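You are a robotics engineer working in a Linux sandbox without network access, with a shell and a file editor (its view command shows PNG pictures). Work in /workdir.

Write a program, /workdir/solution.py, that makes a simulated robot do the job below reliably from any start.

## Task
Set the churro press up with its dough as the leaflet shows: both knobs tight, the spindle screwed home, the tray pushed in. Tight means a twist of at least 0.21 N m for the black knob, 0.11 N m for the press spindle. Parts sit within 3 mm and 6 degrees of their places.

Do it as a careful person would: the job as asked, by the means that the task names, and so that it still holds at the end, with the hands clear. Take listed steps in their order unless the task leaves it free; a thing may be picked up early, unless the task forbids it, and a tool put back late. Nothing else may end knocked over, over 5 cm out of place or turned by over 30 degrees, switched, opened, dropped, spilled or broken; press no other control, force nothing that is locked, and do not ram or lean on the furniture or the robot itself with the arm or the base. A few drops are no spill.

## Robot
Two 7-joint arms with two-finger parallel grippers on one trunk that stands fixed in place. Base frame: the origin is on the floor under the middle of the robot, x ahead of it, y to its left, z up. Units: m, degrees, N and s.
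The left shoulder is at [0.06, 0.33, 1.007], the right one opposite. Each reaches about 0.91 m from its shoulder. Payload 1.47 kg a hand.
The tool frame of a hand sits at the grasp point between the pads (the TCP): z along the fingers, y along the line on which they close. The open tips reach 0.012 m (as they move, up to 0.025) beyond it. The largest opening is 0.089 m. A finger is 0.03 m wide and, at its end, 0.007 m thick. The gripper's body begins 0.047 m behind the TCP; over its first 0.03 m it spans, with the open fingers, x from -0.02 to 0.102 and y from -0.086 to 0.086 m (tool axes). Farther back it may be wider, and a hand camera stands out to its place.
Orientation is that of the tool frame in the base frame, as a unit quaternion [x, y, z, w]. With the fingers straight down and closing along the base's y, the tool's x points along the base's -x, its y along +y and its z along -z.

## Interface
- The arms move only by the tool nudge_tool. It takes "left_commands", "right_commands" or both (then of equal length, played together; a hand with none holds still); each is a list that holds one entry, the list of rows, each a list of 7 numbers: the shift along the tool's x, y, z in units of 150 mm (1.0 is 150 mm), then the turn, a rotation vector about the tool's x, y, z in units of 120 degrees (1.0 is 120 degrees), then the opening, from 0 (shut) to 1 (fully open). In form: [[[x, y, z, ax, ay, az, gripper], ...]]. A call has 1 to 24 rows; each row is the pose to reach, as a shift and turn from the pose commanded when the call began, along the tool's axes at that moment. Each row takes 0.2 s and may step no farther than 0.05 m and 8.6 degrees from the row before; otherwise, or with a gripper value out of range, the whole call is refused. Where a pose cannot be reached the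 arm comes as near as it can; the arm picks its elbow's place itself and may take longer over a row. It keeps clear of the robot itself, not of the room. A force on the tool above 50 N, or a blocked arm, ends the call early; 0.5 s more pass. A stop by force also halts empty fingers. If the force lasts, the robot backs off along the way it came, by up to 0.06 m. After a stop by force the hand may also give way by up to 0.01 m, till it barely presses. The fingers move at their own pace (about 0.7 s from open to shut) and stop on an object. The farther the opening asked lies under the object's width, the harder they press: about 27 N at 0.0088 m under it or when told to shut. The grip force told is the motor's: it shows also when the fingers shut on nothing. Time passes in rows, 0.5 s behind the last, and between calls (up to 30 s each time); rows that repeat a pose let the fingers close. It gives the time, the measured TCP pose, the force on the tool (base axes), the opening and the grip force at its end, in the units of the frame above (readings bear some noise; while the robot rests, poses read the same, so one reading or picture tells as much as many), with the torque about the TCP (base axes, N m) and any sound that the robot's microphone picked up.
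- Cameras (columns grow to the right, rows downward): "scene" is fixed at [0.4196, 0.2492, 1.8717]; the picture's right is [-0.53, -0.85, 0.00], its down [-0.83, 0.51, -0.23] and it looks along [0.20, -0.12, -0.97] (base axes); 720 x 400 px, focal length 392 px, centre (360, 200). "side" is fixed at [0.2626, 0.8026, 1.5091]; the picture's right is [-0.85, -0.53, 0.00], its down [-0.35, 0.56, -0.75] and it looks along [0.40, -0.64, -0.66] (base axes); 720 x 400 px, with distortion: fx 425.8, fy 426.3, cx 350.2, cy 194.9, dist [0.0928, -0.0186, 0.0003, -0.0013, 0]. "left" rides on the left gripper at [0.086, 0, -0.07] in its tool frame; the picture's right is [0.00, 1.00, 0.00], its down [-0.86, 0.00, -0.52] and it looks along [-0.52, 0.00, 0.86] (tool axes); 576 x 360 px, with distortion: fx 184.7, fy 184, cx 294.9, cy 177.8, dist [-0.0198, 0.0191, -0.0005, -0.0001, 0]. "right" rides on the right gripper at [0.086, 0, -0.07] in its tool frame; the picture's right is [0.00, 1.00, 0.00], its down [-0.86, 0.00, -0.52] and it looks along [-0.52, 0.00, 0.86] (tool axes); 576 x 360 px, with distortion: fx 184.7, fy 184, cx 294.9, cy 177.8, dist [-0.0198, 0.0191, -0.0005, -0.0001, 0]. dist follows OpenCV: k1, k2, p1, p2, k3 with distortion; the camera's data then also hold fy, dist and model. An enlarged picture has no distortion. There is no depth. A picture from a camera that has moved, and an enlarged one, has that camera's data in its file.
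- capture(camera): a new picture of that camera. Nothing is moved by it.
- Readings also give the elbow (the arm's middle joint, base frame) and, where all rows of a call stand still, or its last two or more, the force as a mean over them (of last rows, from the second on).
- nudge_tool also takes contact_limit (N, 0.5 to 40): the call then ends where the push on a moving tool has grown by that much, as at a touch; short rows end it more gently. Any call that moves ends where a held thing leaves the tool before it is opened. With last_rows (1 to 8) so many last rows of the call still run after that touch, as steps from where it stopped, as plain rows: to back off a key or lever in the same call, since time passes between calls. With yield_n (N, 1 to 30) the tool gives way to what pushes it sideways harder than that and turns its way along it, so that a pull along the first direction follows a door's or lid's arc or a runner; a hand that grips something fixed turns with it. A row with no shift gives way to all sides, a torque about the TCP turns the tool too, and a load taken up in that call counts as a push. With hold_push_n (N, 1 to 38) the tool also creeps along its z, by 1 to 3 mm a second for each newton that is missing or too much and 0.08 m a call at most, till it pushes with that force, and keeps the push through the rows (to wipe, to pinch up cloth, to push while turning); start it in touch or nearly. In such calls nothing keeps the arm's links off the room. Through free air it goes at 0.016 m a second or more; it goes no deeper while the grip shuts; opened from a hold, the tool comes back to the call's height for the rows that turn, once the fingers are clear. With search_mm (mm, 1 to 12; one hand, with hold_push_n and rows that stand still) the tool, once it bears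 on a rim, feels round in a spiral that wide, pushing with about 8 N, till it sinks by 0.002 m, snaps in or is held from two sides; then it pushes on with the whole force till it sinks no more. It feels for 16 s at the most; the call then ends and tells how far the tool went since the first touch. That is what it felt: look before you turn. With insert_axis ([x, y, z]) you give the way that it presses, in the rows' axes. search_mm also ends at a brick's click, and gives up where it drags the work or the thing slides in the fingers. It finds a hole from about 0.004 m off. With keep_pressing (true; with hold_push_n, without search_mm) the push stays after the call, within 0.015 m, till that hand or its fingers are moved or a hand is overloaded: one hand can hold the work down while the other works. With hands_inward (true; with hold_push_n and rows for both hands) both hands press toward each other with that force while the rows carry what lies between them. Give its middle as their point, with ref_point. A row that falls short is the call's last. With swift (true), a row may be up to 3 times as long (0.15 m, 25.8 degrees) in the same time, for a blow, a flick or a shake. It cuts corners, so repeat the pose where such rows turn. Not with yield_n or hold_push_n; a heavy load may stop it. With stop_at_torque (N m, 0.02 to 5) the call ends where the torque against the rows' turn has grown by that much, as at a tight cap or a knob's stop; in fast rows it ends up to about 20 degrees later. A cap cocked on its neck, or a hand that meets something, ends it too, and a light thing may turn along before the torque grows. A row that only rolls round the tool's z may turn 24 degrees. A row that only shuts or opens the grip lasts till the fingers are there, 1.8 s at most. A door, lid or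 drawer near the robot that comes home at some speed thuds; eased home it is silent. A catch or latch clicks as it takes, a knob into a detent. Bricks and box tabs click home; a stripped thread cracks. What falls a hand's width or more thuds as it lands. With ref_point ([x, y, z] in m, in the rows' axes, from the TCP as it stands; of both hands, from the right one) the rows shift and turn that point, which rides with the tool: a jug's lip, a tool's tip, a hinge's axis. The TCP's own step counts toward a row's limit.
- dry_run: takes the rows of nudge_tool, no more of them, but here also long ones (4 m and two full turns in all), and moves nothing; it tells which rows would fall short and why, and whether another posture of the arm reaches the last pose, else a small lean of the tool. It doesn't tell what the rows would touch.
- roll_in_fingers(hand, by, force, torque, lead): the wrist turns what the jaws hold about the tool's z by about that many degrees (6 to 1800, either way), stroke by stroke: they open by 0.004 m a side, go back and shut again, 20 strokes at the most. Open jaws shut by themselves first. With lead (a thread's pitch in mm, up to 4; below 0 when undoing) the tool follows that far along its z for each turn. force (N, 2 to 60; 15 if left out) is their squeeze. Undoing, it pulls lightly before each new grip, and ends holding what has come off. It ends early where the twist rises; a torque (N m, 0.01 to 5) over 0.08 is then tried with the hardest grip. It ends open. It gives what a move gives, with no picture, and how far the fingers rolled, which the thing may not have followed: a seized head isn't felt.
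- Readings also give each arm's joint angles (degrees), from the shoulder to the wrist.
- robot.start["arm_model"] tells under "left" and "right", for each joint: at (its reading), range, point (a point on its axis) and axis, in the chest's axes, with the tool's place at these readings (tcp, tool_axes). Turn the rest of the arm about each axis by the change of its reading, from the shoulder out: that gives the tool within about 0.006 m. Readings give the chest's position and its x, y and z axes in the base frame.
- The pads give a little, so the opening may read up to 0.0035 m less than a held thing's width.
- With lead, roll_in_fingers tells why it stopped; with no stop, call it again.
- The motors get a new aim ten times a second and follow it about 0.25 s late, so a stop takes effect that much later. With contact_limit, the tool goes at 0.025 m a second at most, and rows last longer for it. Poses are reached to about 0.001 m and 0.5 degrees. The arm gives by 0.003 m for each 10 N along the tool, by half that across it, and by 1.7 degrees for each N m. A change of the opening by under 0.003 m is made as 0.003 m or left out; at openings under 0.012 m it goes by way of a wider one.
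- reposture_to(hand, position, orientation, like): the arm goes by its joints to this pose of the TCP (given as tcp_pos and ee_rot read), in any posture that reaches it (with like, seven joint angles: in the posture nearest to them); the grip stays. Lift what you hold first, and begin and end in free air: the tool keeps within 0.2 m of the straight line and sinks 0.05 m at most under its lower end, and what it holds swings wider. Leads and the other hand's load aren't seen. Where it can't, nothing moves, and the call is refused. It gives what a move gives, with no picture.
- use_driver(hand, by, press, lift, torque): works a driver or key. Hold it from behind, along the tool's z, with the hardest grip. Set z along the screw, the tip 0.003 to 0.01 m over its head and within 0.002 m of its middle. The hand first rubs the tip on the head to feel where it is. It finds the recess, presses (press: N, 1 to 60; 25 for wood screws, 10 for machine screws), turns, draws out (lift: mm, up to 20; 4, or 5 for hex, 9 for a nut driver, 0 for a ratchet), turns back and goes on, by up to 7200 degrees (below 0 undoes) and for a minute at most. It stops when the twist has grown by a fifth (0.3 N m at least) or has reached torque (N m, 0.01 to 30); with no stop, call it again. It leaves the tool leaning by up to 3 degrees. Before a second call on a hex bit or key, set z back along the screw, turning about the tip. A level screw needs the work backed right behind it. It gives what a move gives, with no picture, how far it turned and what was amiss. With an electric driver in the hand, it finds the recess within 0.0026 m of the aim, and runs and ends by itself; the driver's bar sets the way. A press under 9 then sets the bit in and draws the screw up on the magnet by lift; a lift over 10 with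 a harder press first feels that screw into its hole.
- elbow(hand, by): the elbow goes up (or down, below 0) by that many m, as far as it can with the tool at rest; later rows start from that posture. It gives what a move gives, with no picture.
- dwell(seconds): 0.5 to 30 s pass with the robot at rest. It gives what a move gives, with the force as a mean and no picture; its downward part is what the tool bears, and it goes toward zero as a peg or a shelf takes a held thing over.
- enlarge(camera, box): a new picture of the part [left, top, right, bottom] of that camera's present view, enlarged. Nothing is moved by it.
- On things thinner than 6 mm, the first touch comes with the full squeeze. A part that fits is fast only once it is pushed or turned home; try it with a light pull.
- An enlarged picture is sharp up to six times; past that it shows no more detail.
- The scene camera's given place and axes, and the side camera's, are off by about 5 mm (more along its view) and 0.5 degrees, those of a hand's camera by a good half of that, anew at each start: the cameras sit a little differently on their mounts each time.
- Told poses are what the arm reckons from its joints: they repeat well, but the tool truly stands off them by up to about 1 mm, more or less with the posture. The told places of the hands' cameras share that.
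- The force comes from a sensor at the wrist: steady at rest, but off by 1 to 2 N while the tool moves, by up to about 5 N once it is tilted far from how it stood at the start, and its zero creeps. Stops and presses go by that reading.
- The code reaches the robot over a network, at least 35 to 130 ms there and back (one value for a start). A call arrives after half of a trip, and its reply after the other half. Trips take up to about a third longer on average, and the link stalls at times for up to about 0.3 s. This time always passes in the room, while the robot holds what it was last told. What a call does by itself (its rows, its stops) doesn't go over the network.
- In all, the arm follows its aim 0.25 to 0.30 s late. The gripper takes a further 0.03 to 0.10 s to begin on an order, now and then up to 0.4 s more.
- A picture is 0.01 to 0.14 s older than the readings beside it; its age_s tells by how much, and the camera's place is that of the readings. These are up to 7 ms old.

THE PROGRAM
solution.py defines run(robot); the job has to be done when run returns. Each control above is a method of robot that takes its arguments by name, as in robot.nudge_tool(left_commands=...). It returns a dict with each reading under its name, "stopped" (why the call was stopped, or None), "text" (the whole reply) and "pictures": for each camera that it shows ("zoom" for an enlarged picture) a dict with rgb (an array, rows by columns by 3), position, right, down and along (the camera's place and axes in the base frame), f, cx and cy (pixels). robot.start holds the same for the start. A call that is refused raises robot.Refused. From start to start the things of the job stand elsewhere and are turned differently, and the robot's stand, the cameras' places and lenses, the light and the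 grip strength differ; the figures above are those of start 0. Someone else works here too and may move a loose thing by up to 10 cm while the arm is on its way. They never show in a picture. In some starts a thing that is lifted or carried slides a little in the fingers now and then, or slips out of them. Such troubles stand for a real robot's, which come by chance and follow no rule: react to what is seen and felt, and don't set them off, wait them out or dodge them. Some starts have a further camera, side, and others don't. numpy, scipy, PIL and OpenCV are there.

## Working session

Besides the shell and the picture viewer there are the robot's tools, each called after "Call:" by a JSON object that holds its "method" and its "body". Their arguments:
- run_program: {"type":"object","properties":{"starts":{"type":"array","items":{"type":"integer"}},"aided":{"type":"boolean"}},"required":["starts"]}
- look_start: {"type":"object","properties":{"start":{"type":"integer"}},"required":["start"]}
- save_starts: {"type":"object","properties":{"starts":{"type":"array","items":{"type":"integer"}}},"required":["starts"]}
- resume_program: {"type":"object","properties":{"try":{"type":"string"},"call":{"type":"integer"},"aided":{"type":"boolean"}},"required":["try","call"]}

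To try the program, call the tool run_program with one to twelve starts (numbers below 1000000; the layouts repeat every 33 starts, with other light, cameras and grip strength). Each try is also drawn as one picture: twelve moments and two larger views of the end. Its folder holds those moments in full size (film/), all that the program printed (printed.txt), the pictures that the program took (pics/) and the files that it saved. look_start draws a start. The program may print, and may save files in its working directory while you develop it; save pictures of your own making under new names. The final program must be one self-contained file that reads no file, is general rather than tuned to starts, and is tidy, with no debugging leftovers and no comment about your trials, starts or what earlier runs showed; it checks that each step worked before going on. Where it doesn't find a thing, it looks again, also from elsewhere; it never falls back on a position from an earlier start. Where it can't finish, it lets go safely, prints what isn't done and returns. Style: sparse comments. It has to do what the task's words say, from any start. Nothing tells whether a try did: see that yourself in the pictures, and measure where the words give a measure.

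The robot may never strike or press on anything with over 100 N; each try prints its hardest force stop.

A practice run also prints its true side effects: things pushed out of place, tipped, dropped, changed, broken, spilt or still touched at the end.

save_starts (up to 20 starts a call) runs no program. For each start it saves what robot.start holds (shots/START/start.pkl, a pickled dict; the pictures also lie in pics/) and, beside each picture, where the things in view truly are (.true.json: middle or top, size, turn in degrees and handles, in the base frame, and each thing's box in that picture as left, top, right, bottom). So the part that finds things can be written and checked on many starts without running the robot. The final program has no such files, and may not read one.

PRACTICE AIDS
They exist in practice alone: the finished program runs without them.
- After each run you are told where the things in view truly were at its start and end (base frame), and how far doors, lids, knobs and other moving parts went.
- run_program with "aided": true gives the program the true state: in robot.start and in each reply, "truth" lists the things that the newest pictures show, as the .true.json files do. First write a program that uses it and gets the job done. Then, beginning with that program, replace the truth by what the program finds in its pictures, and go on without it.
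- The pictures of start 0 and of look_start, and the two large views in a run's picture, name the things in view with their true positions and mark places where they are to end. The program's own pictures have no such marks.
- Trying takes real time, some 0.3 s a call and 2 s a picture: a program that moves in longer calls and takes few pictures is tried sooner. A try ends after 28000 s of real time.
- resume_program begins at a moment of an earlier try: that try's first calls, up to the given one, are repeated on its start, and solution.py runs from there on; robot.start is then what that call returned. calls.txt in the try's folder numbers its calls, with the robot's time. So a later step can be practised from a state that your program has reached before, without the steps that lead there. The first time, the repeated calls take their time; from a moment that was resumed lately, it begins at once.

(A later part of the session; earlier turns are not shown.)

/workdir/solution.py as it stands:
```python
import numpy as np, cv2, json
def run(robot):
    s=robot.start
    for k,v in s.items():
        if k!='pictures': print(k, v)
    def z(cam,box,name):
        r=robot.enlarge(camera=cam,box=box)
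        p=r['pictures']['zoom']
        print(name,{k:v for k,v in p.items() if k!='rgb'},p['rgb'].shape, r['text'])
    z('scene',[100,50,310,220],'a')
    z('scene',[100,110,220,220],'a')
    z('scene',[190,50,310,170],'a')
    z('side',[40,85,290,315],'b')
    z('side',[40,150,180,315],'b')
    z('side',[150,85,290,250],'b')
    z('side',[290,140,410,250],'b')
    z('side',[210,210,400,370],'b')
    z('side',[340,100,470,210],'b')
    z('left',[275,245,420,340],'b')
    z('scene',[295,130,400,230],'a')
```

```bash
cd /workdir; cat > t1.py <<'E'
import pickle,json,glob,numpy as np,cv2
ims=[]
for s in range(23):
    d=pickle.load(open(f'shots/{s}/start.pkl','rb'))
    T={}
    for f in sorted(glob.glob(f'shots/{s}/pics/*.true.json')):
        for t in json.load(open(f))['things']:
            T[(t['name'],tuple(t['centre']))]=t
    print(s,list(d['pictures']),d['left_tcp_pos'],d['right_tcp_pos'],d['chest position'],d['pictures']['scene']['position'],d['pictures']['scene']['f'])
    for k,t in sorted(T.items()): print('    ',t['name'],t['centre'],t['size'],t['yaw'],t['foot_top_z'])
    ims.append(d['pictures']['scene']['rgb'])
ims.append(ims[0]*0)
for k in range(4):
    m=np.vstack([np.hstack(ims[k*6+2*i:k*6+2*i+2]) for i in range(3)])
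    cv2.imwrite(f'pics/m{k}.png',m[...,::-1])
E
python3 t1.py > t1.txt; head -70 t1.txt; grep -E '^[0-9]' t1.txt; grep stand t1.txt; cut -c1-200 t1.txt | grep -E '^ ' | sed -E 's/^ +([a-z ]+) \[[^]]*\] (\[[^]]*\]).*/\1 \2/' | sort | uniq -c
```

```text
0 ['scene', 'right', 'left', 'side'] [0.4052, 0.2232, 1.1034] [0.439, -0.146, 1.0221] [-0.0001, 0.0001, 1.0071] [0.4196 0.2492 1.8717] 391.7
     barrel seal [0.686, 0.546, 0.742] [0.055, 0.055, 0.005] -106.0 [0.74, 0.745]
     black knob [0.576, -0.218, 0.751] [0.03, 0.031, 0.023] -83.0 [0.74, 0.763]
     black knob [0.644, -0.191, 0.751] [0.03, 0.031, 0.023] -83.0 [0.74, 0.763]
     catch tray [0.659, -0.055, 0.75] [0.082, 0.15, 0.02] -79.0 [0.74, 0.76]
     chilled dough [0.648, -0.345, 0.773] [0.04, 0.04, 0.058] -51.0 [0.744, 0.802]
     dough dish [0.648, -0.345, 0.743] [0.08, 0.08, 0.007] -51.0 [0.74, 0.747]
     press barrel [0.558, 0.255, 0.79] [0.051, 0.051, 0.1] -105.0 [0.74, 0.84]
     press piston [0.549, 0.428, 0.755] [0.042, 0.042, 0.03] -65.0 [0.74, 0.77]
     press spindle [0.673, 0.307, 0.796] [0.048, 0.048, 0.104] -95.0 [0.744, 0.848]
     press stand [0.705, 0.122, 0.84] [0.18, 0.17, 0.2] -89.0 [0.74, 0.94]
     press yoke [0.819, -0.208, 0.753] [0.15, 0.057, 0.026] -113.0 [0.74, 0.766]
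     star die [0.681, 0.407, 0.771] [0.056, 0.056, 0.034] -95.0 [0.754, 0.788]
1 ['scene', 'right', 'left', 'side'] [0.4132, 0.2093, 1.0962] [0.445, -0.127, 1.0369] [0.0, -0.0001, 1.007] [0.476  0.1333 1.8638] 520.8
     barrel seal [0.591, 0.555, 0.742] [0.055, 0.055, 0.005] -57.0 [0.74, 0.745]
     black knob [0.538, -0.2, 0.751] [0.03, 0.031, 0.023] -85.0 [0.74, 0.763]
     black knob [0.689, -0.214, 0.751] [0.03, 0.031, 0.023] -117.0 [0.74, 0.763]
     catch tray [0.64, -0.089, 0.75] [0.082, 0.15, 0.02] -86.0 [0.74, 0.76]
     chilled dough [0.643, -0.315, 0.773] [0.04, 0.04, 0.058] -123.0 [0.744, 0.802]
     dough dish [0.643, -0.315, 0.743] [0.08, 0.08, 0.007] -123.0 [0.74, 0.747]
     press barrel [0.71, 0.228, 0.79] [0.051, 0.051, 0.1] -110.0 [0.74, 0.84]
     press piston [0.569, 0.423, 0.755] [0.042, 0.042, 0.03] -67.0 [0.74, 0.77]
     press spindle [0.753, 0.374, 0.796] [0.048, 0.048, 0.104] -82.0 [0.744, 0.848]
     press stand [0.655, 0.079, 0.84] [0.18, 0.17, 0.2] -89.0 [0.74, 0.94]
     press yoke [0.792, -0.14, 0.753] [0.15, 0.057, 0.026] -86.0 [0.74, 0.766]
     star die [0.739, 0.473, 0.771] [0.056, 0.056, 0.034] -82.0 [0.754, 0.788]
2 ['scene', 'right', 'left', 'side'] [0.3355, 0.6208, 1.0539] [0.4588, -0.6574, 1.081] [0.0, -0.0001, 1.0071] [0.3489 0.0606 2.0517] 491.6
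     barrel seal [0.689, 0.536, 0.742] [0.055, 0.055, 0.005] -58.0 [0.74, 0.745]
     black knob [0.576, -0.195, 0.751] [0.03, 0.031, 0.023] -62.0 [0.74, 0.763]
     black knob [0.659, -0.176, 0.751] [0.03, 0.031, 0.023] -98.0 [0.74, 0.763]
     catch tray [0.619, -0.089, 0.75] [0.082, 0.15, 0.02] -93.0 [0.74, 0.76]
     chilled dough [0.607, -0.294, 0.773] [0.04, 0.04, 0.058] -99.0 [0.744, 0.802]
     press barrel [0.62, 0.275, 0.79] [0.051, 0.051, 0.1] -69.0 [0.74, 0.84]
     press piston [0.7, 0.412, 0.755] [0.042, 0.042, 0.03] -92.0 [0.74, 0.77]
     press spindle [0.809, 0.332, 0.796] [0.048, 0.048, 0.104] -104.0 [0.744, 0.848]
     press stand [0.656, 0.078, 0.84] [0.18, 0.17, 0.2] -84.0 [0.74, 0.94]
     press yoke [0.74, -0.238, 0.753] [0.15, 0.057, 0.026] -81.0 [0.74, 0.766]
     star die [0.834, 0.429, 0.771] [0.056, 0.056, 0.034] -104.0 [0.754, 0.788]
3 ['scene', 'right', 'left', 'side'] [0.3336, 0.6231, 1.0413] [0.446, -0.1216, 1.0517] [-0.0001, -0.0001, 1.007] [0.3534 0.1438 1.9009] 497.7
     barrel seal [0.571, 0.476, 0.742] [0.055, 0.055, 0.005] -78.0 [0.74, 0.745]
     black knob [0.55, -0.125, 0.751] [0.03, 0.031, 0.023] -82.0 [0.74, 0.763]
     black knob [0.63, -0.176, 0.751] [0.03, 0.031, 0.023] -94.0 [0.74, 0.763]
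     catch tray [0.702, -0.08, 0.75] [0.082, 0.15, 0.02] -85.0 [0.74, 0.76]
     chilled dough [0.584, -0.279, 0.773] [0.04, 0.04, 0.058] -56.0 [0.744, 0.802]
     dough dish [0.584, -0.279, 0.743] [0.08, 0.08, 0.007] -56.0 [0.74, 0.747]
     press barrel [0.575, 0.327, 0.79] [0.051, 0.051, 0.1] -112.0 [0.74, 0.84]
     press piston [0.647, 0.429, 0.755] [0.042, 0.042, 0.03] -113.0 [0.74, 0.77]
     press spindle [0.775, 0.277, 0.796] [0.048, 0.048, 0.104] -72.0 [0.744, 0.848]
     press stand [0.663, 0.096, 0.84] [0.18, 0.17, 0.2] -94.0 [0.74, 0.94]
     press yoke [0.739, -0.223, 0.753] [0.15, 0.057, 0.026] -118.0 [0.74, 0.766]
     star die [0.744, 0.372, 0.771] [0.056, 0.056, 0.034] -72.0 [0.754, 0.788]
4 ['scene', 'right', 'left', 'side'] [0.3331, 0.6228, 1.0301] [0.449, -0.1142, 1.0065] [-0.0001, -0.0001, 1.007] [0.3566 0.3917 1.8645] 393.1
     barrel seal [0.546, 0.417, 0.742] [0.055, 0.055, 0.005] -93.0 [0.74, 0.745]
     black knob [0.583, -0.199, 0.751] [0.03, 0.031, 0.023] -72.0 [0.74, 0.763]
     black knob [0.695, -0.179, 0.751] [0.03, 0.031, 0.023] -97.0 [0.74, 0.763]
     catch tray [0.64, -0.083, 0.75] [0.082, 0.15, 0.02] -98.0 [0.74, 0.76]
     chilled dough [0.677, -0.293, 0.773] [0.04, 0.04, 0.058] -114.0 [0.744, 0.802]
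     dough dish [0.677, -0.293, 0.743] [0.08, 0.08, 0.007] -114.0 [0.74, 0.747]
     press barrel [0.622, 0.287, 0.79] [0.051, 0.051, 0.1] -77.0 [0.74, 0.84]
     press piston [0.646, 0.412, 0.755] [0.042, 0.042, 0.03] -71.0 [0.74, 0.77]
     press spindle [0.737, 0.39, 0.796] [0.048, 0.048, 0.104] -102.0 [0.744, 0.848]
     press stand [0.686, 0.117, 0.84] [0.18, 0.17, 0.2] -117.0 [0.74, 0.94]
     press yoke [0.794, -0.205, 0.753] [0.15, 0.057, 0.026] -75.0 [0.74, 0.766]
     star die [0.759, 0.487, 0.771] [0.056, 0.056, 0.034] -102.0 [0.754, 0.788]
5 ['scene', 'right', 'left', 'side'] [0.3258, 0.6296, 1.1095] [0.4385, -0.148, 1.0539] [0.0, 0.0, 1.007] [0.4313 0.4143 1.9237] 369.3
     barrel seal [0.568, 0.49, 0.742] [0.055, 0.055, 0.005] -95.0 [0.74, 0.745]
     black knob [0.574, -0.203, 0.751] [0.03, 0.031, 0.023] -68.0 [0.74, 0.763]
     black knob [0.644, -0.196, 0.751] [0.03, 0.031, 0.023] -94.0 [0.74, 0.763]
     catch tray [0.643, -0.094, 0.75] [0.082, 0.15, 0.02] -79.0 [0.74, 0.76]
     chilled dough [0.691, -0.327, 0.773] [0.04, 0.04, 0.058] -111.0 [0.744, 0.802]
0 ['scene', 'right', 'left', 'side'] [0.4052, 0.2232, 1.1034] [0.439, -0.146, 1.0221] [-0.0001, 0.0001, 1.0071] [0.4196 0.2492 1.8717] 391.7
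1 ['scene', 'right', 'left', 'side'] [0.4132, 0.2093, 1.0962] [0.445, -0.127, 1.0369] [0.0, -0.0001, 1.007] [0.476  0.1333 1.8638] 520.8
2 ['scene', 'right', 'left', 'side'] [0.3355, 0.6208, 1.0539] [0.4588, -0.6574, 1.081] [0.0, -0.0001, 1.0071] [0.3489 0.0606 2.0517] 491.6
3 ['scene', 'right', 'left', 'side'] [0.3336, 0.6231, 1.0413] [0.446, -0.1216, 1.0517] [-0.0001, -0.0001, 1.007] [0.3534 0.1438 1.9009] 497.7
4 ['scene', 'right', 'left', 'side'] [0.3331, 0.6228, 1.0301] [0.449, -0.1142, 1.0065] [-0.0001, -0.0001, 1.007] [0.3566 0.3917 1.8645] 393.1
5 ['scene', 'right', 'left', 'side'] [0.3258, 0.6296, 1.1095] [0.4385, -0.148, 1.0539] [0.0, 0.0, 1.007] [0.4313 0.4143 1.9237] 369.3
6 ['scene', 'right', 'left', 'side'] [0.4965, 0.3139, 1.0437] [0.3763, -0.1087, 1.0997] [-0.0002, -0.0, 1.007] [ 0.2749 -0.0162  1.8732] 455.8
7 ['scene', 'right', 'left', 'side'] [0.4565, 0.2624, 1.0119] [0.4364, -0.1541, 1.0115] [-0.0001, -0.0001, 1.0069] [ 0.3599 -0.0427  1.8344] 376.3
8 ['scene', 'right', 'left', 'side'] [0.39, 0.2487, 1.1094] [0.4462, -0.1236, 1.0112] [-0.0, -0.0001, 1.007] [ 0.5229 -0.2519  1.8089] 340.5
9 ['scene', 'right', 'left', 'side'] [0.4255, 0.1807, 1.0692] [0.3754, -0.5764, 1.1026] [0.0, 0.0001, 1.007] [0.3798 0.032  1.9721] 451.9
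10 ['scene', 'right', 'left', 'side'] [0.3304, 0.6255, 1.0495] [0.4357, -0.1569, 1.0021] [0.0, -0.0001, 1.0071] [0.22   0.4537 2.1886] 549.5
11 ['scene', 'right', 'left', 'side'] [0.4868, 0.2545, 1.014] [0.3816, -0.0871, 1.0808] [-0.0001, 0.0, 1.0071] [ 0.3541 -0.127   2.2162] 460.6
12 ['scene', 'right', 'left', 'side'] [0.4578, 0.2206, 1.0629] [0.4256, -0.1793, 1.0065] [0.0, 0.0002, 1.0068] [0.4541 0.2632 1.8538] 371.2
13 ['scene', 'right', 'left', 'side'] [0.325, 0.6302, 1.0333] [0.3825, -0.0836, 1.0978] [0.0001, -0.0, 1.0068] [0.375  0.0744 1.904 ] 524.8
14 ['scene', 'right', 'left', 'side'] [0.4137, 0.2068, 1.0522] [0.367, -0.1363, 1.0883] [-0.0001, 0.0001, 1.007] [0.5072 0.1969 1.8575] 403.7
15 ['scene', 'right', 'left', 'side'] [0.3266, 0.629, 1.1089] [0.3718, -0.1231, 1.0829] [0.0, -0.0, 1.0071] [0.3481 0.2023 1.9204] 530.1
16 ['scene', 'right', 'left', 'side'] [0.4877, 0.2494, 1.0149] [0.3633, -0.1478, 1.0926] [0.0, -0.0, 1.0073] [0.3684 0.2024 1.8782] 549.5
17 ['scene', 'right', 'left', 'side'] [0.349, 0.1773, 1.1056] [0.4383, -0.149, 1.0347] [0.0001, 0.0001, 1.0069] [ 0.4767 -0.0956  1.8108] 350.4
18 ['scene', 'right', 'left', 'side'] [0.4841, 0.2263, 1.0012] [0.3698, -0.1301, 1.0765] [0.0, -0.0, 1.007] [0.1952 0.4418 2.1671] 510.4
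19 ['scene', 'right', 'left', 'side'] [0.4058, 0.2225, 1.0878] [0.3623, -0.1508, 1.092] [0.0003, -0.0001, 1.0071] [0.3019 0.2538 2.1979] 549.5
20 ['scene', 'right', 'left', 'side'] [0.3244, 0.6307, 1.0643] [0.4382, -0.1504, 1.0477] [0.0, -0.0, 1.007] [0.3736 0.3809 1.8868] 366.8
21 ['scene', 'right', 'left', 'side'] [0.3633, 0.1456, 1.0832] [0.4621, -0.6535, 1.0664] [-0.0, -0.0001, 1.0069] [ 0.274  -0.0438  1.9722] 467.3
22 ['scene', 'right', 'left', 'side'] [0.4628, 0.2657, 1.0309] [0.3756, -0.5761, 1.0868] [-0.0001, -0.0, 1.0069] [ 0.4678 -0.0613  2.0262] 423.3
     press stand [0.705, 0.122, 0.84] [0.18, 0.17, 0.2] -89.0 [0.74, 0.94]
     press stand [0.655, 0.079, 0.84] [0.18, 0.17, 0.2] -89.0 [0.74, 0.94]
     press stand [0.656, 0.078, 0.84] [0.18, 0.17, 0.2] -84.0 [0.74, 0.94]
     press stand [0.663, 0.096, 0.84] [0.18, 0.17, 0.2] -94.0 [0.74, 0.94]
     press stand [0.686, 0.117, 0.84] [0.18, 0.17, 0.2] -117.0 [0.74, 0.94]
     press stand [0.64, 0.111, 0.84] [0.18, 0.17, 0.2] -65.0 [0.74, 0.94]
     press stand [0.7, 0.09, 0.84] [0.18, 0.17, 0.2] -103.0 [0.74, 0.94]
     press stand [0.707, 0.13, 0.84] [0.18, 0.17, 0.2] -98.0 [0.74, 0.94]
     press stand [0.68, 0.145, 0.84] [0.18, 0.17, 0.2] -86.0 [0.74, 0.94]
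     press stand [0.712, 0.12, 0.84] [0.18, 0.17, 0.2] -72.0 [0.74, 0.94]
     press stand [0.655, 0.106, 0.84] [0.18, 0.17, 0.2] -65.0 [0.74, 0.94]
     press stand [0.666, 0.117, 0.84] [0.18, 0.17, 0.2] -124.0 [0.74, 0.94]
     press stand [0.741, 0.089, 0.84] [0.18, 0.17, 0.2] -82.0 [0.74, 0.94]
     press stand [0.638, 0.104, 0.84] [0.18, 0.17, 0.2] -91.0 [0.74, 0.94]
     press stand [0.732, 0.11, 0.84] [0.18, 0.17, 0.2] -104.0 [0.74, 0.94]
     press stand [0.705, 0.133, 0.84] [0.18, 0.17, 0.2] -97.0 [0.74, 0.94]
     press stand [0.677, 0.07, 0.84] [0.18, 0.17, 0.2] -90.0 [0.74, 0.94]
     press stand [0.66, 0.147, 0.84] [0.18, 0.17, 0.2] -90.0 [0.74, 0.94]
     press stand [0.698, 0.092, 0.84] [0.18, 0.17, 0.2] -103.0 [0.74, 0.94]
     press stand [0.709, 0.08, 0.84] [0.18, 0.17, 0.2] -91.0 [0.74, 0.94]
     press stand [0.646, 0.13, 0.84] [0.18, 0.17, 0.2] -91.0 [0.74, 0.94]
     press stand [0.649, 0.11, 0.84] [0.18, 0.17, 0.2] -69.0 [0.74, 0.94]
     press stand [0.634, 0.106, 0.84] [0.18, 0.17, 0.2] -68.0 [0.74, 0.94]
     23 barrel seal [0.055, 0.055, 0.005]
     46 black knob [0.03, 0.031, 0.023]
     23 catch tray [0.082, 0.15, 0.02]
     23 chilled dough [0.04, 0.04, 0.058]
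     12 dough dish [0.08, 0.08, 0.007]
      7 parts block [0.19, 0.07, 0.03]
     23 press barrel [0.051, 0.051, 0.1]
     23 press piston [0.042, 0.042, 0.03]
     23 press spindle [0.048, 0.048, 0.104]
     23 press stand [0.18, 0.17, 0.2]
     23 press yoke [0.15, 0.057, 0.026]
     23 star die [0.056, 0.056, 0.034]
```

View /workdir/pics/m0.png

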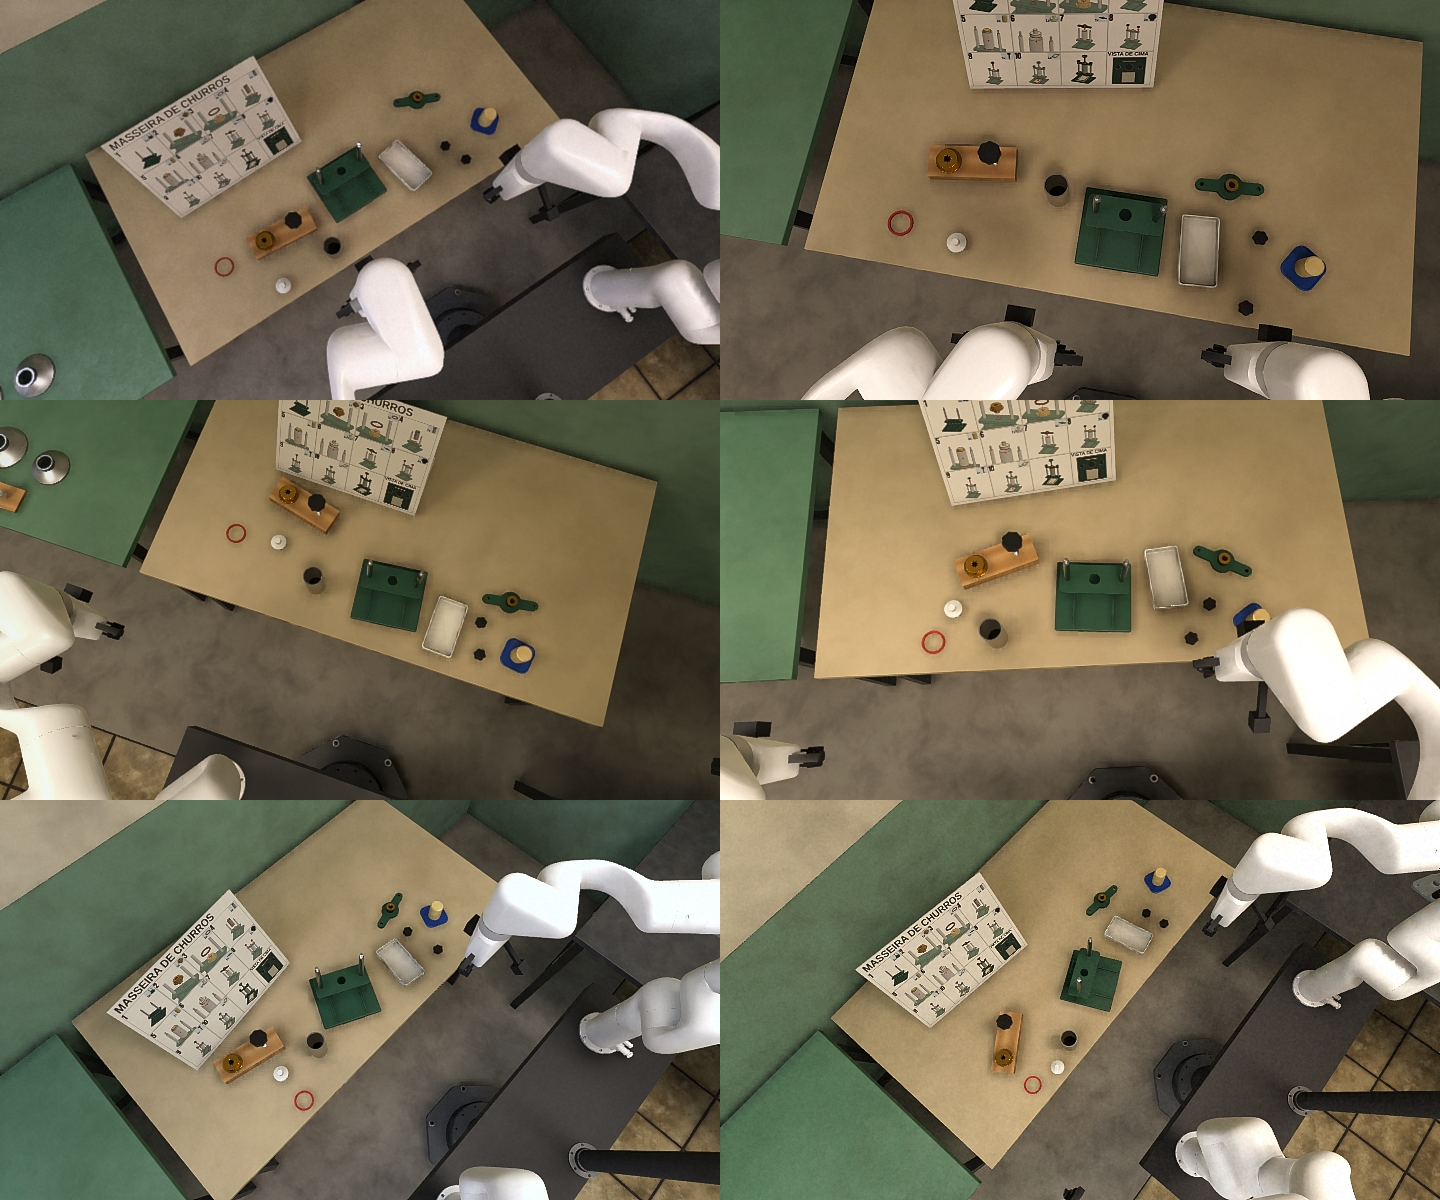

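View /workdir/pics/m1.png

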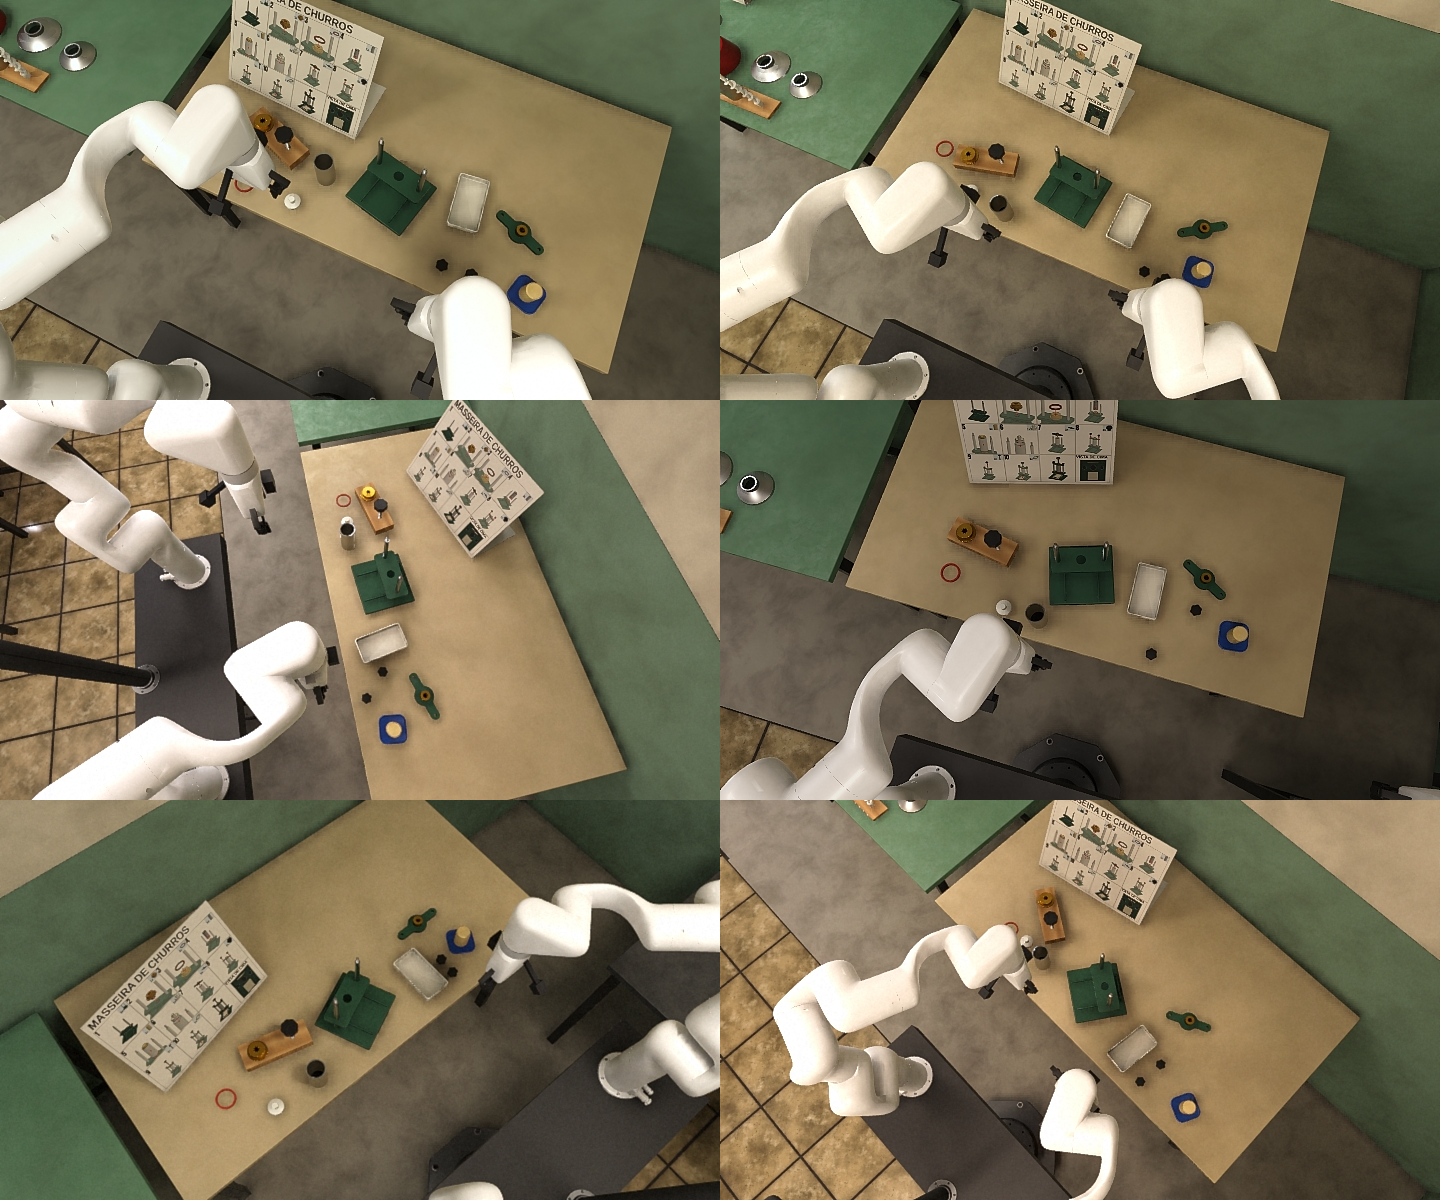

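View /workdir/pics/m2.png

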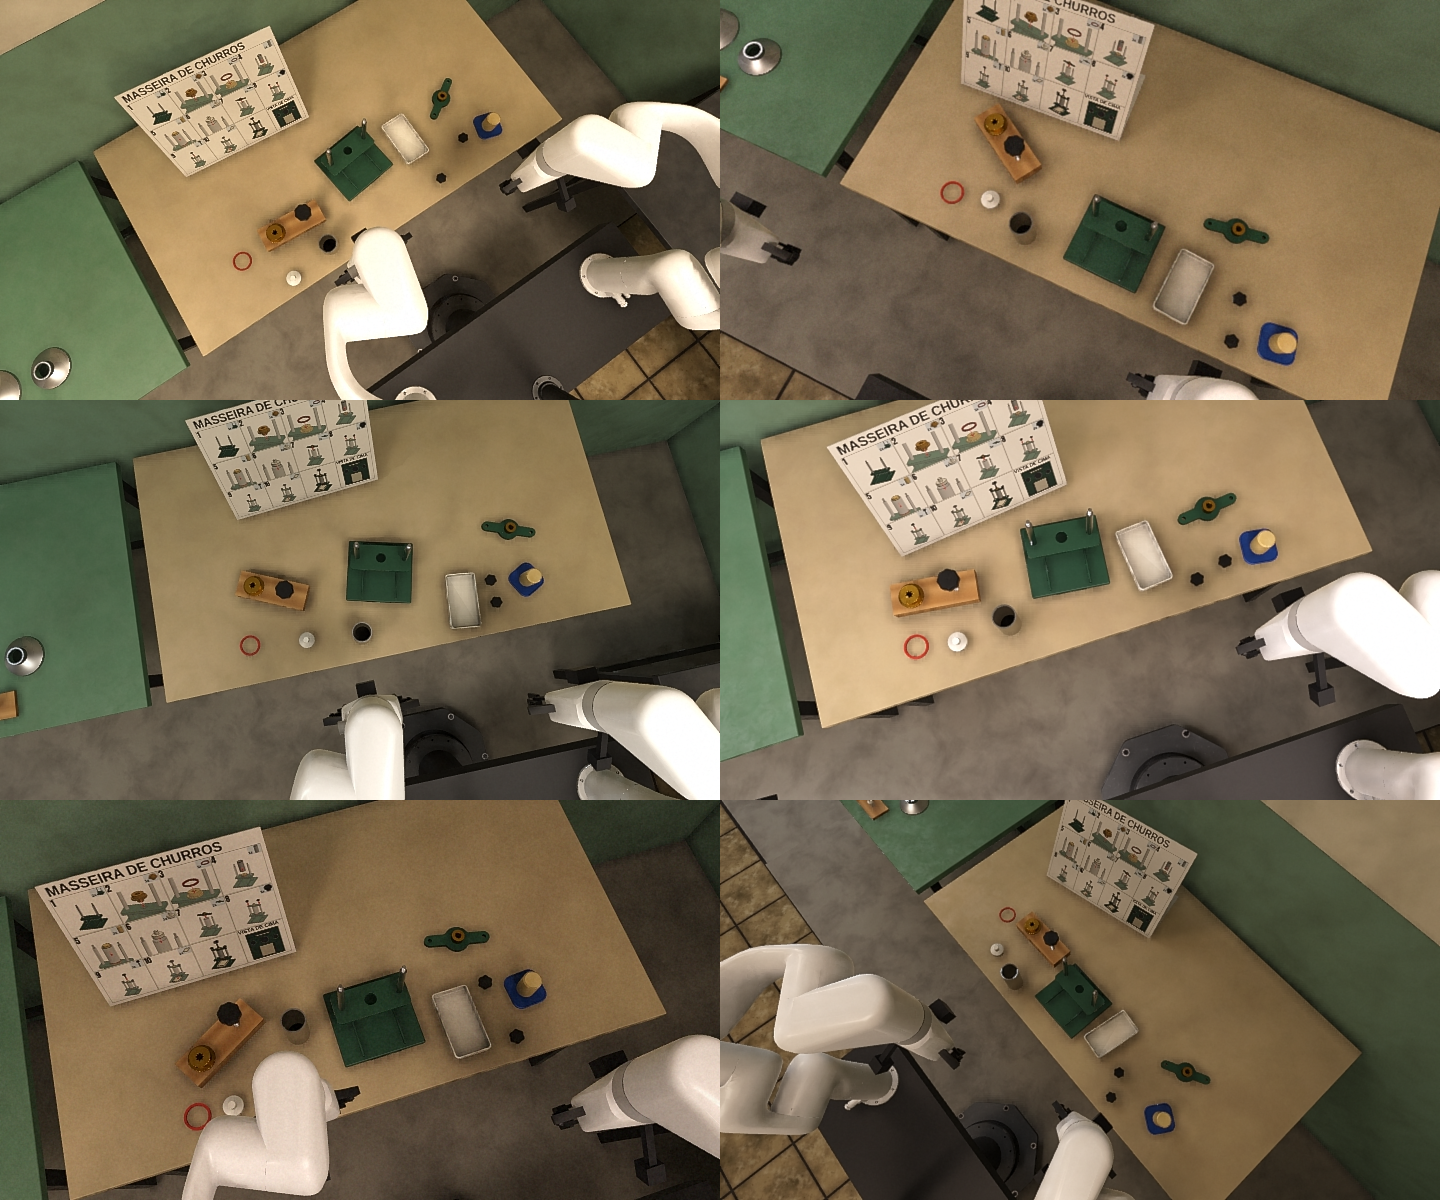

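```bash
cd /workdir; cat > base0.py <<'E'
import numpy as np, cv2, json, pickle, math
from scipy.spatial.transform import Rotation as Rot
def down(yaw=0.0,pitch=0.0):
    return Rot.from_euler('z',yaw,degrees=True).as_matrix()@Rot.from_euler('y',-pitch,degrees=True).as_matrix()@np.diag([-1.,1,-1])
class Bot:
    def __init__(s,robot):
        s.r=robot; s.last=robot.start; s.g={h:min(1,s.last[h+'_finger_gap']/0.0887) for h in('left','right')}
        s.n=0
    def pose(s,h):
        return np.array(s.last[h+'_tcp_pos'],float),Rot.from_quat(s.last[h+'_ee_rot']).as_matrix()
    def call(s,name,**k):
        r=getattr(s.r,name)(**k)
        if 'left_tcp_pos' in r: s.last=r
        return r
    def rows(s,h,p,R,step=0.04,turn=8.0,g=None):
        p0,R0=s.pose(h)
        d=R0.T@(np.array(p)-p0); w=Rot.from_matrix(R0.T@R).as_rotvec(degrees=True)
        n=max(1,math.ceil(np.linalg.norm(d)/step),math.ceil(np.linalg.norm(w)/turn))
        return [[*(d*i/n/0.15),*(w*i/n/120),s.g[h] if g is None else g] for i in range(1,n+1)]
    def move(s,h,p,R=None,step=0.04,turn=8.0,g=None,**k):
        if R is None: R=s.pose(h)[1]
        if g is not None: s.g[h]=g
        while True:
            rows=s.rows(h,p,R,step,turn)
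            r=s.call('nudge_tool',**{h+'_commands':[[[float(x) for x in q] for q in rows[:24]]]},**k)
            if len(rows)<=24 or r['stopped']: break
        return r
    def grip(s,h,gap,n=1):
        s.g[h]=min(1,max(0,gap/0.089))
        return s.call('nudge_tool',**{h+'_commands':[[[0,0,0,0,0,0,s.g[h]]]*n]})
    def show(s,h,t=''):
        r=s.last
        print(t,r['clock'],r[h+'_tcp_pos'],r[h+'_ee_rot'],'F',r[h+'_contact_force'],'M',r[h+'_moment'],'gap',r[h+'_finger_gap'],r[h+'_grip_force'],r[h+'_joint angles'],r['stopped'])
    def zoom(s,cam,box):
        return s.r.enlarge(camera=cam,box=[int(b) for b in box])['pictures']['zoom']
    def cap(s,cam):
        return s.r.capture(camera=cam)['pictures'][cam]
E
cat base0.py > solution.py; cat >> solution.py <<'E'
def run(robot):
    b=Bot(robot)
    r=b.move('left',[0.62,0.40,1.10],down(0,0)); print(r.keys(),r['text'],r['pictures'].keys()); b.show('left')
    r=b.move('left',[0.78,0.42,1.08],down(0,20)); b.show('left')
    b.cap('left')
    for y in (90,150,210):
        for x in (170,250,330):
            b.zoom('left',[x-10,y-5,x+100,y+65])
E
```

```text
(no output)
```

Call:
{"method": "run_program", "body": {"starts": [0]}}

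```text
start 0: the program ran to its end; ended at 6 s after 12 calls; force stops 0; side effects: none; picture: runs/004_start0/film.png
truly, at the start (base frame, m): press stand middle [0.705, 0.122, 0.84], turned -89.0 degrees; star die middle [0.681, 0.407, 0.771], turned -95.0 degrees; barrel seal middle [0.686, 0.546, 0.742], turned -106.0 degrees; press barrel middle [0.558, 0.255, 0.79], turned -105.0 degrees; chilled dough middle [0.648, -0.345, 0.773], turned -51.0 degrees; press piston middle [0.549, 0.428, 0.755], turned -65.0 degrees; press yoke middle [0.819, -0.208, 0.753], turned -113.0 degrees; catch tray middle [0.659, -0.055, 0.75], turned -79.0 degrees; black knob middle [0.576, -0.218, 0.751], turned -83.0 degrees; black knob middle [0.644, -0.191, 0.751], turned -83.0 degrees; press spindle middle [0.673, 0.307, 0.796], turned -95.0 degrees; dough dish middle [0.648, -0.345, 0.743], turned -51.0 degrees
truly, at the end (base frame, m): press stand middle [0.705, 0.122, 0.84], turned -89.0 degrees; star die middle [0.681, 0.407, 0.771], turned -95.0 degrees; barrel seal middle [0.686, 0.546, 0.742], turned -106.0 degrees; press barrel middle [0.558, 0.255, 0.79], turned -105.0 degrees; chilled dough middle [0.648, -0.345, 0.773], turned -51.0 degrees; press piston middle [0.549, 0.428, 0.755], turned -65.0 degrees; press yoke middle [0.819, -0.208, 0.753], turned -113.0 degrees; catch tray middle [0.659, -0.055, 0.75], turned -79.0 degrees; black knob middle [0.576, -0.218, 0.751], turned -83.0 degrees; black knob middle [0.644, -0.191, 0.751], turned -83.0 degrees; press spindle middle [0.673, 0.307, 0.796], turned -95.0 degrees; leaflet middle [0.983, 0.381, 0.873], turned -88.0 degrees; parts block middle [0.677, 0.357, 0.755], turned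 -95.0 degrees; dough dish middle [0.648, -0.345, 0.743], turned -51.0 degrees
dict_keys(['stopped', 'text', 'clock', 'left_tcp_pos', 'left_ee_rot', 'left_contact_force', 'left_moment', 'left_finger_gap', 'left_grip_force', 'left_joint angles', 'left_elbow', 'right_tcp_pos', 'right_ee_rot', 'right_contact_force', 'right_moment', 'right_finger_gap', 'right_grip_force', 'right_joint angles', 'right_elbow', "left joints allow a turn about the tool's z of", 'chest position', 'chest axes', 'pictures']) clock: 2.8
left_tcp_pos: [0.6199, 0.4012, 1.0997]
left_ee_rot: [0.0, 1.0, 0.0, -0.001]
left_contact_force: [-0.1, 0.3, 0.1]
left_moment: [-0.04, -0.02, 0.0]
left_finger_gap: 0.0887
left_grip_force: 0.0
left_joint angles: [130.5, -32.6, -113.5, 68.6, -29.8, 96.3, -170.4]
left_elbow: [0.2109, 0.4319, 1.2431]
right_tcp_pos: [0.4392, -0.1457, 1.0221]
right_ee_rot: [0.0, 1.0, 0.0, 0.0]
right_contact_force: [-0.2, 0.1, -0.1]
right_moment: [-0.01, -0.03, 0.0]
right_finger_gap: 0.0887
right_grip_force: 0.1
right_joint angles: [83.3, -18.3, -50.7, 119.1, -14.7, 73.3, -141.5]
right_elbow: [0.093, -0.395, 1.2958]
left joints allow a turn about the tool's z of: [10.0, -360.0]
chest position: [-0.0001, 0.0001, 1.0071]
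chest axes: [[1.0, -0.0001, 0.0], [0.0001, 1.0, 0.0], [0.0, 0.0, 1.0]] dict_keys([])
 2.8 [0.6199, 0.4012, 1.0997] [0.0, 1.0, 0.0, -0.001] F [-0.1, 0.3, 0.1] M [-0.04, -0.02, 0.0] gap 0.0887 0.0 [130.5, -32.6, -113.5, 68.6, -29.8, 96.3, -170.4] None
 4.7 [0.779, 0.4194, 1.0808] [0.0, 0.985, 0.0, 0.174] F [0.1, 0.4, 0.5] M [-0.04, 0.01, 0.0] gap 0.0887 0.0 [149.2, -50.7, -121.0, 44.6, -44.7, 80.0, -173.1] None
```

```bash
cd /workdir; ls runs/004_start0/pics; cat runs/004_start0/calls.txt; cat > mont.py <<'E'
import sys,cv2,numpy as np
out=sys.argv[1]; nc=int(sys.argv[2]); fs=sys.argv[3:]
ims=[cv2.imread(f) for f in fs]
H=max(i.shape[0] for i in ims); W=max(i.shape[1] for i in ims)
nr=(len(ims)+nc-1)//nc
m=np.zeros((nr*H,nc*W,3),np.uint8)
for k,(i,f) in enumerate(zip(ims,fs)):
    i=i.copy(); cv2.putText(i,f.split('/')[-1][:-4],(4,14),0,0.5,(0,255,255),1)
    m[k//nc*H:k//nc*H+i.shape[0],k%nc*W:k%nc*W+i.shape[1]]=i
cv2.imwrite(out,m)
E
python3 mont.py pics/a.png 3 runs/004_start0/pics/*zoom.png; python3 -c "
import cv2
cv2.imwrite('pics/a.png',cv2.imread('pics/a.png')[::-1,::-1])"
```

```text
000_left.json
000_left.png
000_right.json
000_right.png
000_scene.json
000_scene.png
000_side.json
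000_side.png
003_left.json
003_left.png
004_zoom.json
004_zoom.png
005_zoom.json
005_zoom.png
007_zoom.json
007_zoom.png
008_zoom.json
008_zoom.png
009_zoom.json
009_zoom.png
010_zoom.json
010_zoom.png
011_zoom.json
011_zoom.png
012_zoom.json
012_zoom.png
013_zoom.json
013_zoom.png
1 2.8 s nudge_tool
2 4.7 s nudge_tool
3 4.8 s capture
4 4.9 s enlarge
5 5.1 s enlarge
6 5.2 s enlarge
7 5.3 s enlarge
8 5.4 s enlarge
9 5.5 s enlarge
10 5.7 s enlarge
11 5.8 s enlarge
12 5.9 s enlarge
```

View /workdir/pics/a.png

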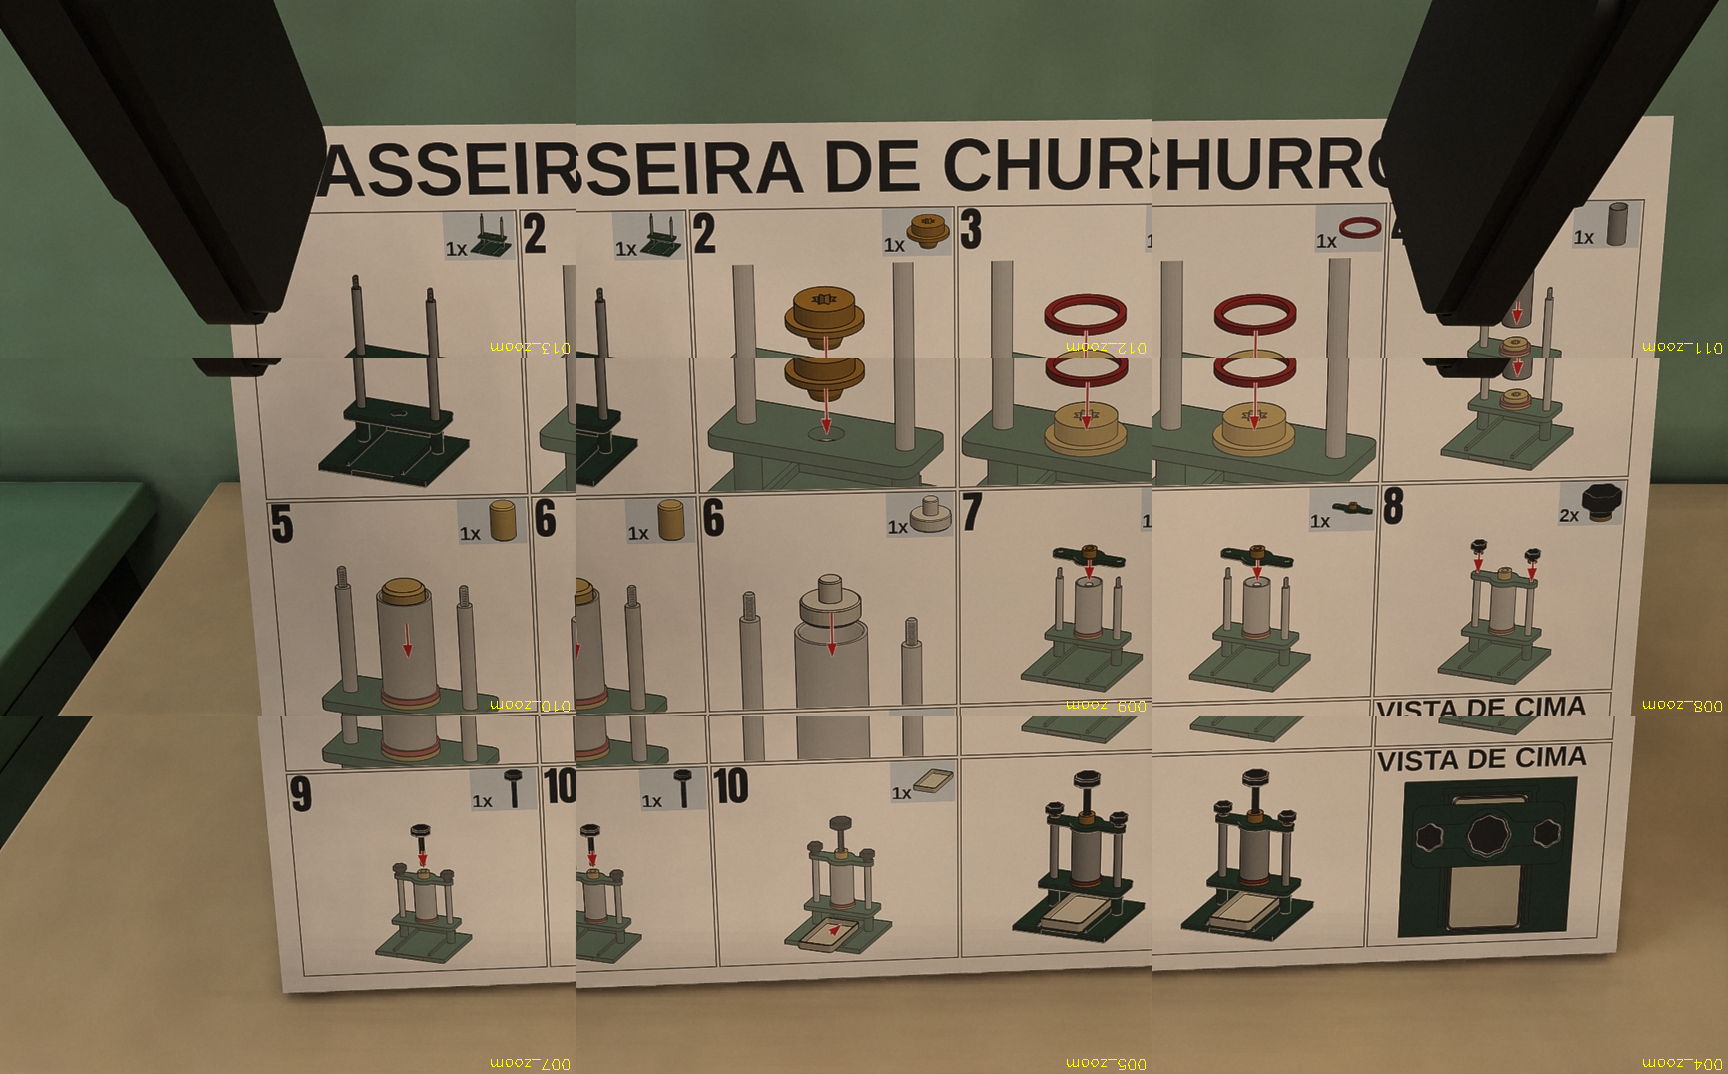

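```bash
cd /workdir; cat >> base0.py <<'E'
def over(yaw=0.0,pitch=0.0):
    return Rot.from_euler('z',yaw,degrees=True).as_matrix()@Rot.from_euler('y',-pitch,degrees=True).as_matrix()@np.diag([1.,-1,-1])
CAMP=np.array([0.086,0,-0.07]); a_=math.radians(31)
CAMR=np.array([[0,1,0],[-math.cos(a_),0,-math.sin(a_)],[-math.sin(a_),0,math.cos(a_)]]).T
def look(b,h,P,size,name=None):
    p,R=b.pose(h); c=p+R@CAMP; q=(R@CAMR).T@(np.array(P)-c)
    k=b.r.start['pictures'][h]
    u=k['cx']+k['f']*q[0]/q[2]; v=k['cy']+k['f']*q[1]/q[2]
    hh=max(30,k['f']*size/2/q[2]); hw=hh*1.6
    hh=min(hh,179);hw=min(hw,287)
    u=min(max(u,hw),576-hw); v=min(max(v,hh),360-hh)
    z=b.zoom(h,[u-hw,v-hh,u+hw,v+hh])
    if name: pickle.dump(z,open(name+'.pkl','wb'))
    return z
def flip(b,h):
    p,R=b.pose(h)
    print(h,b.last[h+'_joint angles'])
    sg=-1 if h=='left' else 1
    rows=[[0,0,0,0,0,sg*180*i/8/120,b.g[h]] for i in range(1,9)]
    r=b.call('nudge_tool',**{h+'_commands':[rows]}); print(r['text'])
def truth(r):
    T={}
    for t in r['truth']: T.setdefault(t['name'],[]).append(t)
    return T
def camat(b,h,c,R):
    r=b.move(h,np.array(c)-R@CAMP,R); b.show(h)
E
cat base0.py > solution.py; cat >> solution.py <<'E'
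def run(robot):
    b=Bot(robot); T=truth(robot.start)
    flip(b,'left'); flip(b,'right')
    C=lambda n,i=0: np.array(T[n][i]['centre'])
    R=over(0,31)
    b.move('left',[0.5,0.35,1.05],R)
    for n,h,zc,size in [('press piston','left',0.96,0.07),('barrel seal','left',0.96,0.08),('star die','left',1.0,0.08),('press spindle','left',1.01,0.08),('press barrel','left',1.01,0.08),
          ('black knob','right',0.95,0.05),('chilled dough','right',0.97,0.1),('press yoke','right',0.95,0.12),('catch tray','right',0.97,0.18)]:
        c=C(n); camat(b,h,[c[0],c[1],zc],R); look(b,h,c,size,n.split()[1]+'_top')
    b.move('right',[0.5,-0.35,1.05],R)
    b.move('left',[0.55,0.25,1.05],R)
    c=C('press stand'); camat(b,'left',[c[0]+0.02,c[1],1.11],over(-15,31)); look(b,'left',[c[0],c[1],0.78],0.22,'stand_top'); b.cap('left')
    b.move('left',[0.55,0.25,1.05],R)
    b.move('left',[0.4,0.25,1.0],over(0,80))
    for y,ns in [(0.45,['press piston','barrel seal','star die']),(0.3,['press barrel','press spindle']),(0.12,['press stand'])]:
        camat(b,'left',[0.45,y,0.9],over(0,80))
        for n in ns: look(b,'left',C(n),max(T[n][0]['size'])*1.3,n.split()[1]+'_side')
    b.cap('left')
    b.move('left',[0.4,0.4,1.0],over(0,80))
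    b.move('right',[0.4,-0.25,1.0],over(0,80))
    for y,ns in [(-0.28,['chilled dough','black knob','press yoke']),(-0.08,['catch tray'])]:
        camat(b,'right',[0.45,y,0.9],over(0,80))
        for n in ns: look(b,'right',C(n),max(T[n][0]['size'])*1.3,n.split()[1]+'_side')
E
```

```text
(no output)
```

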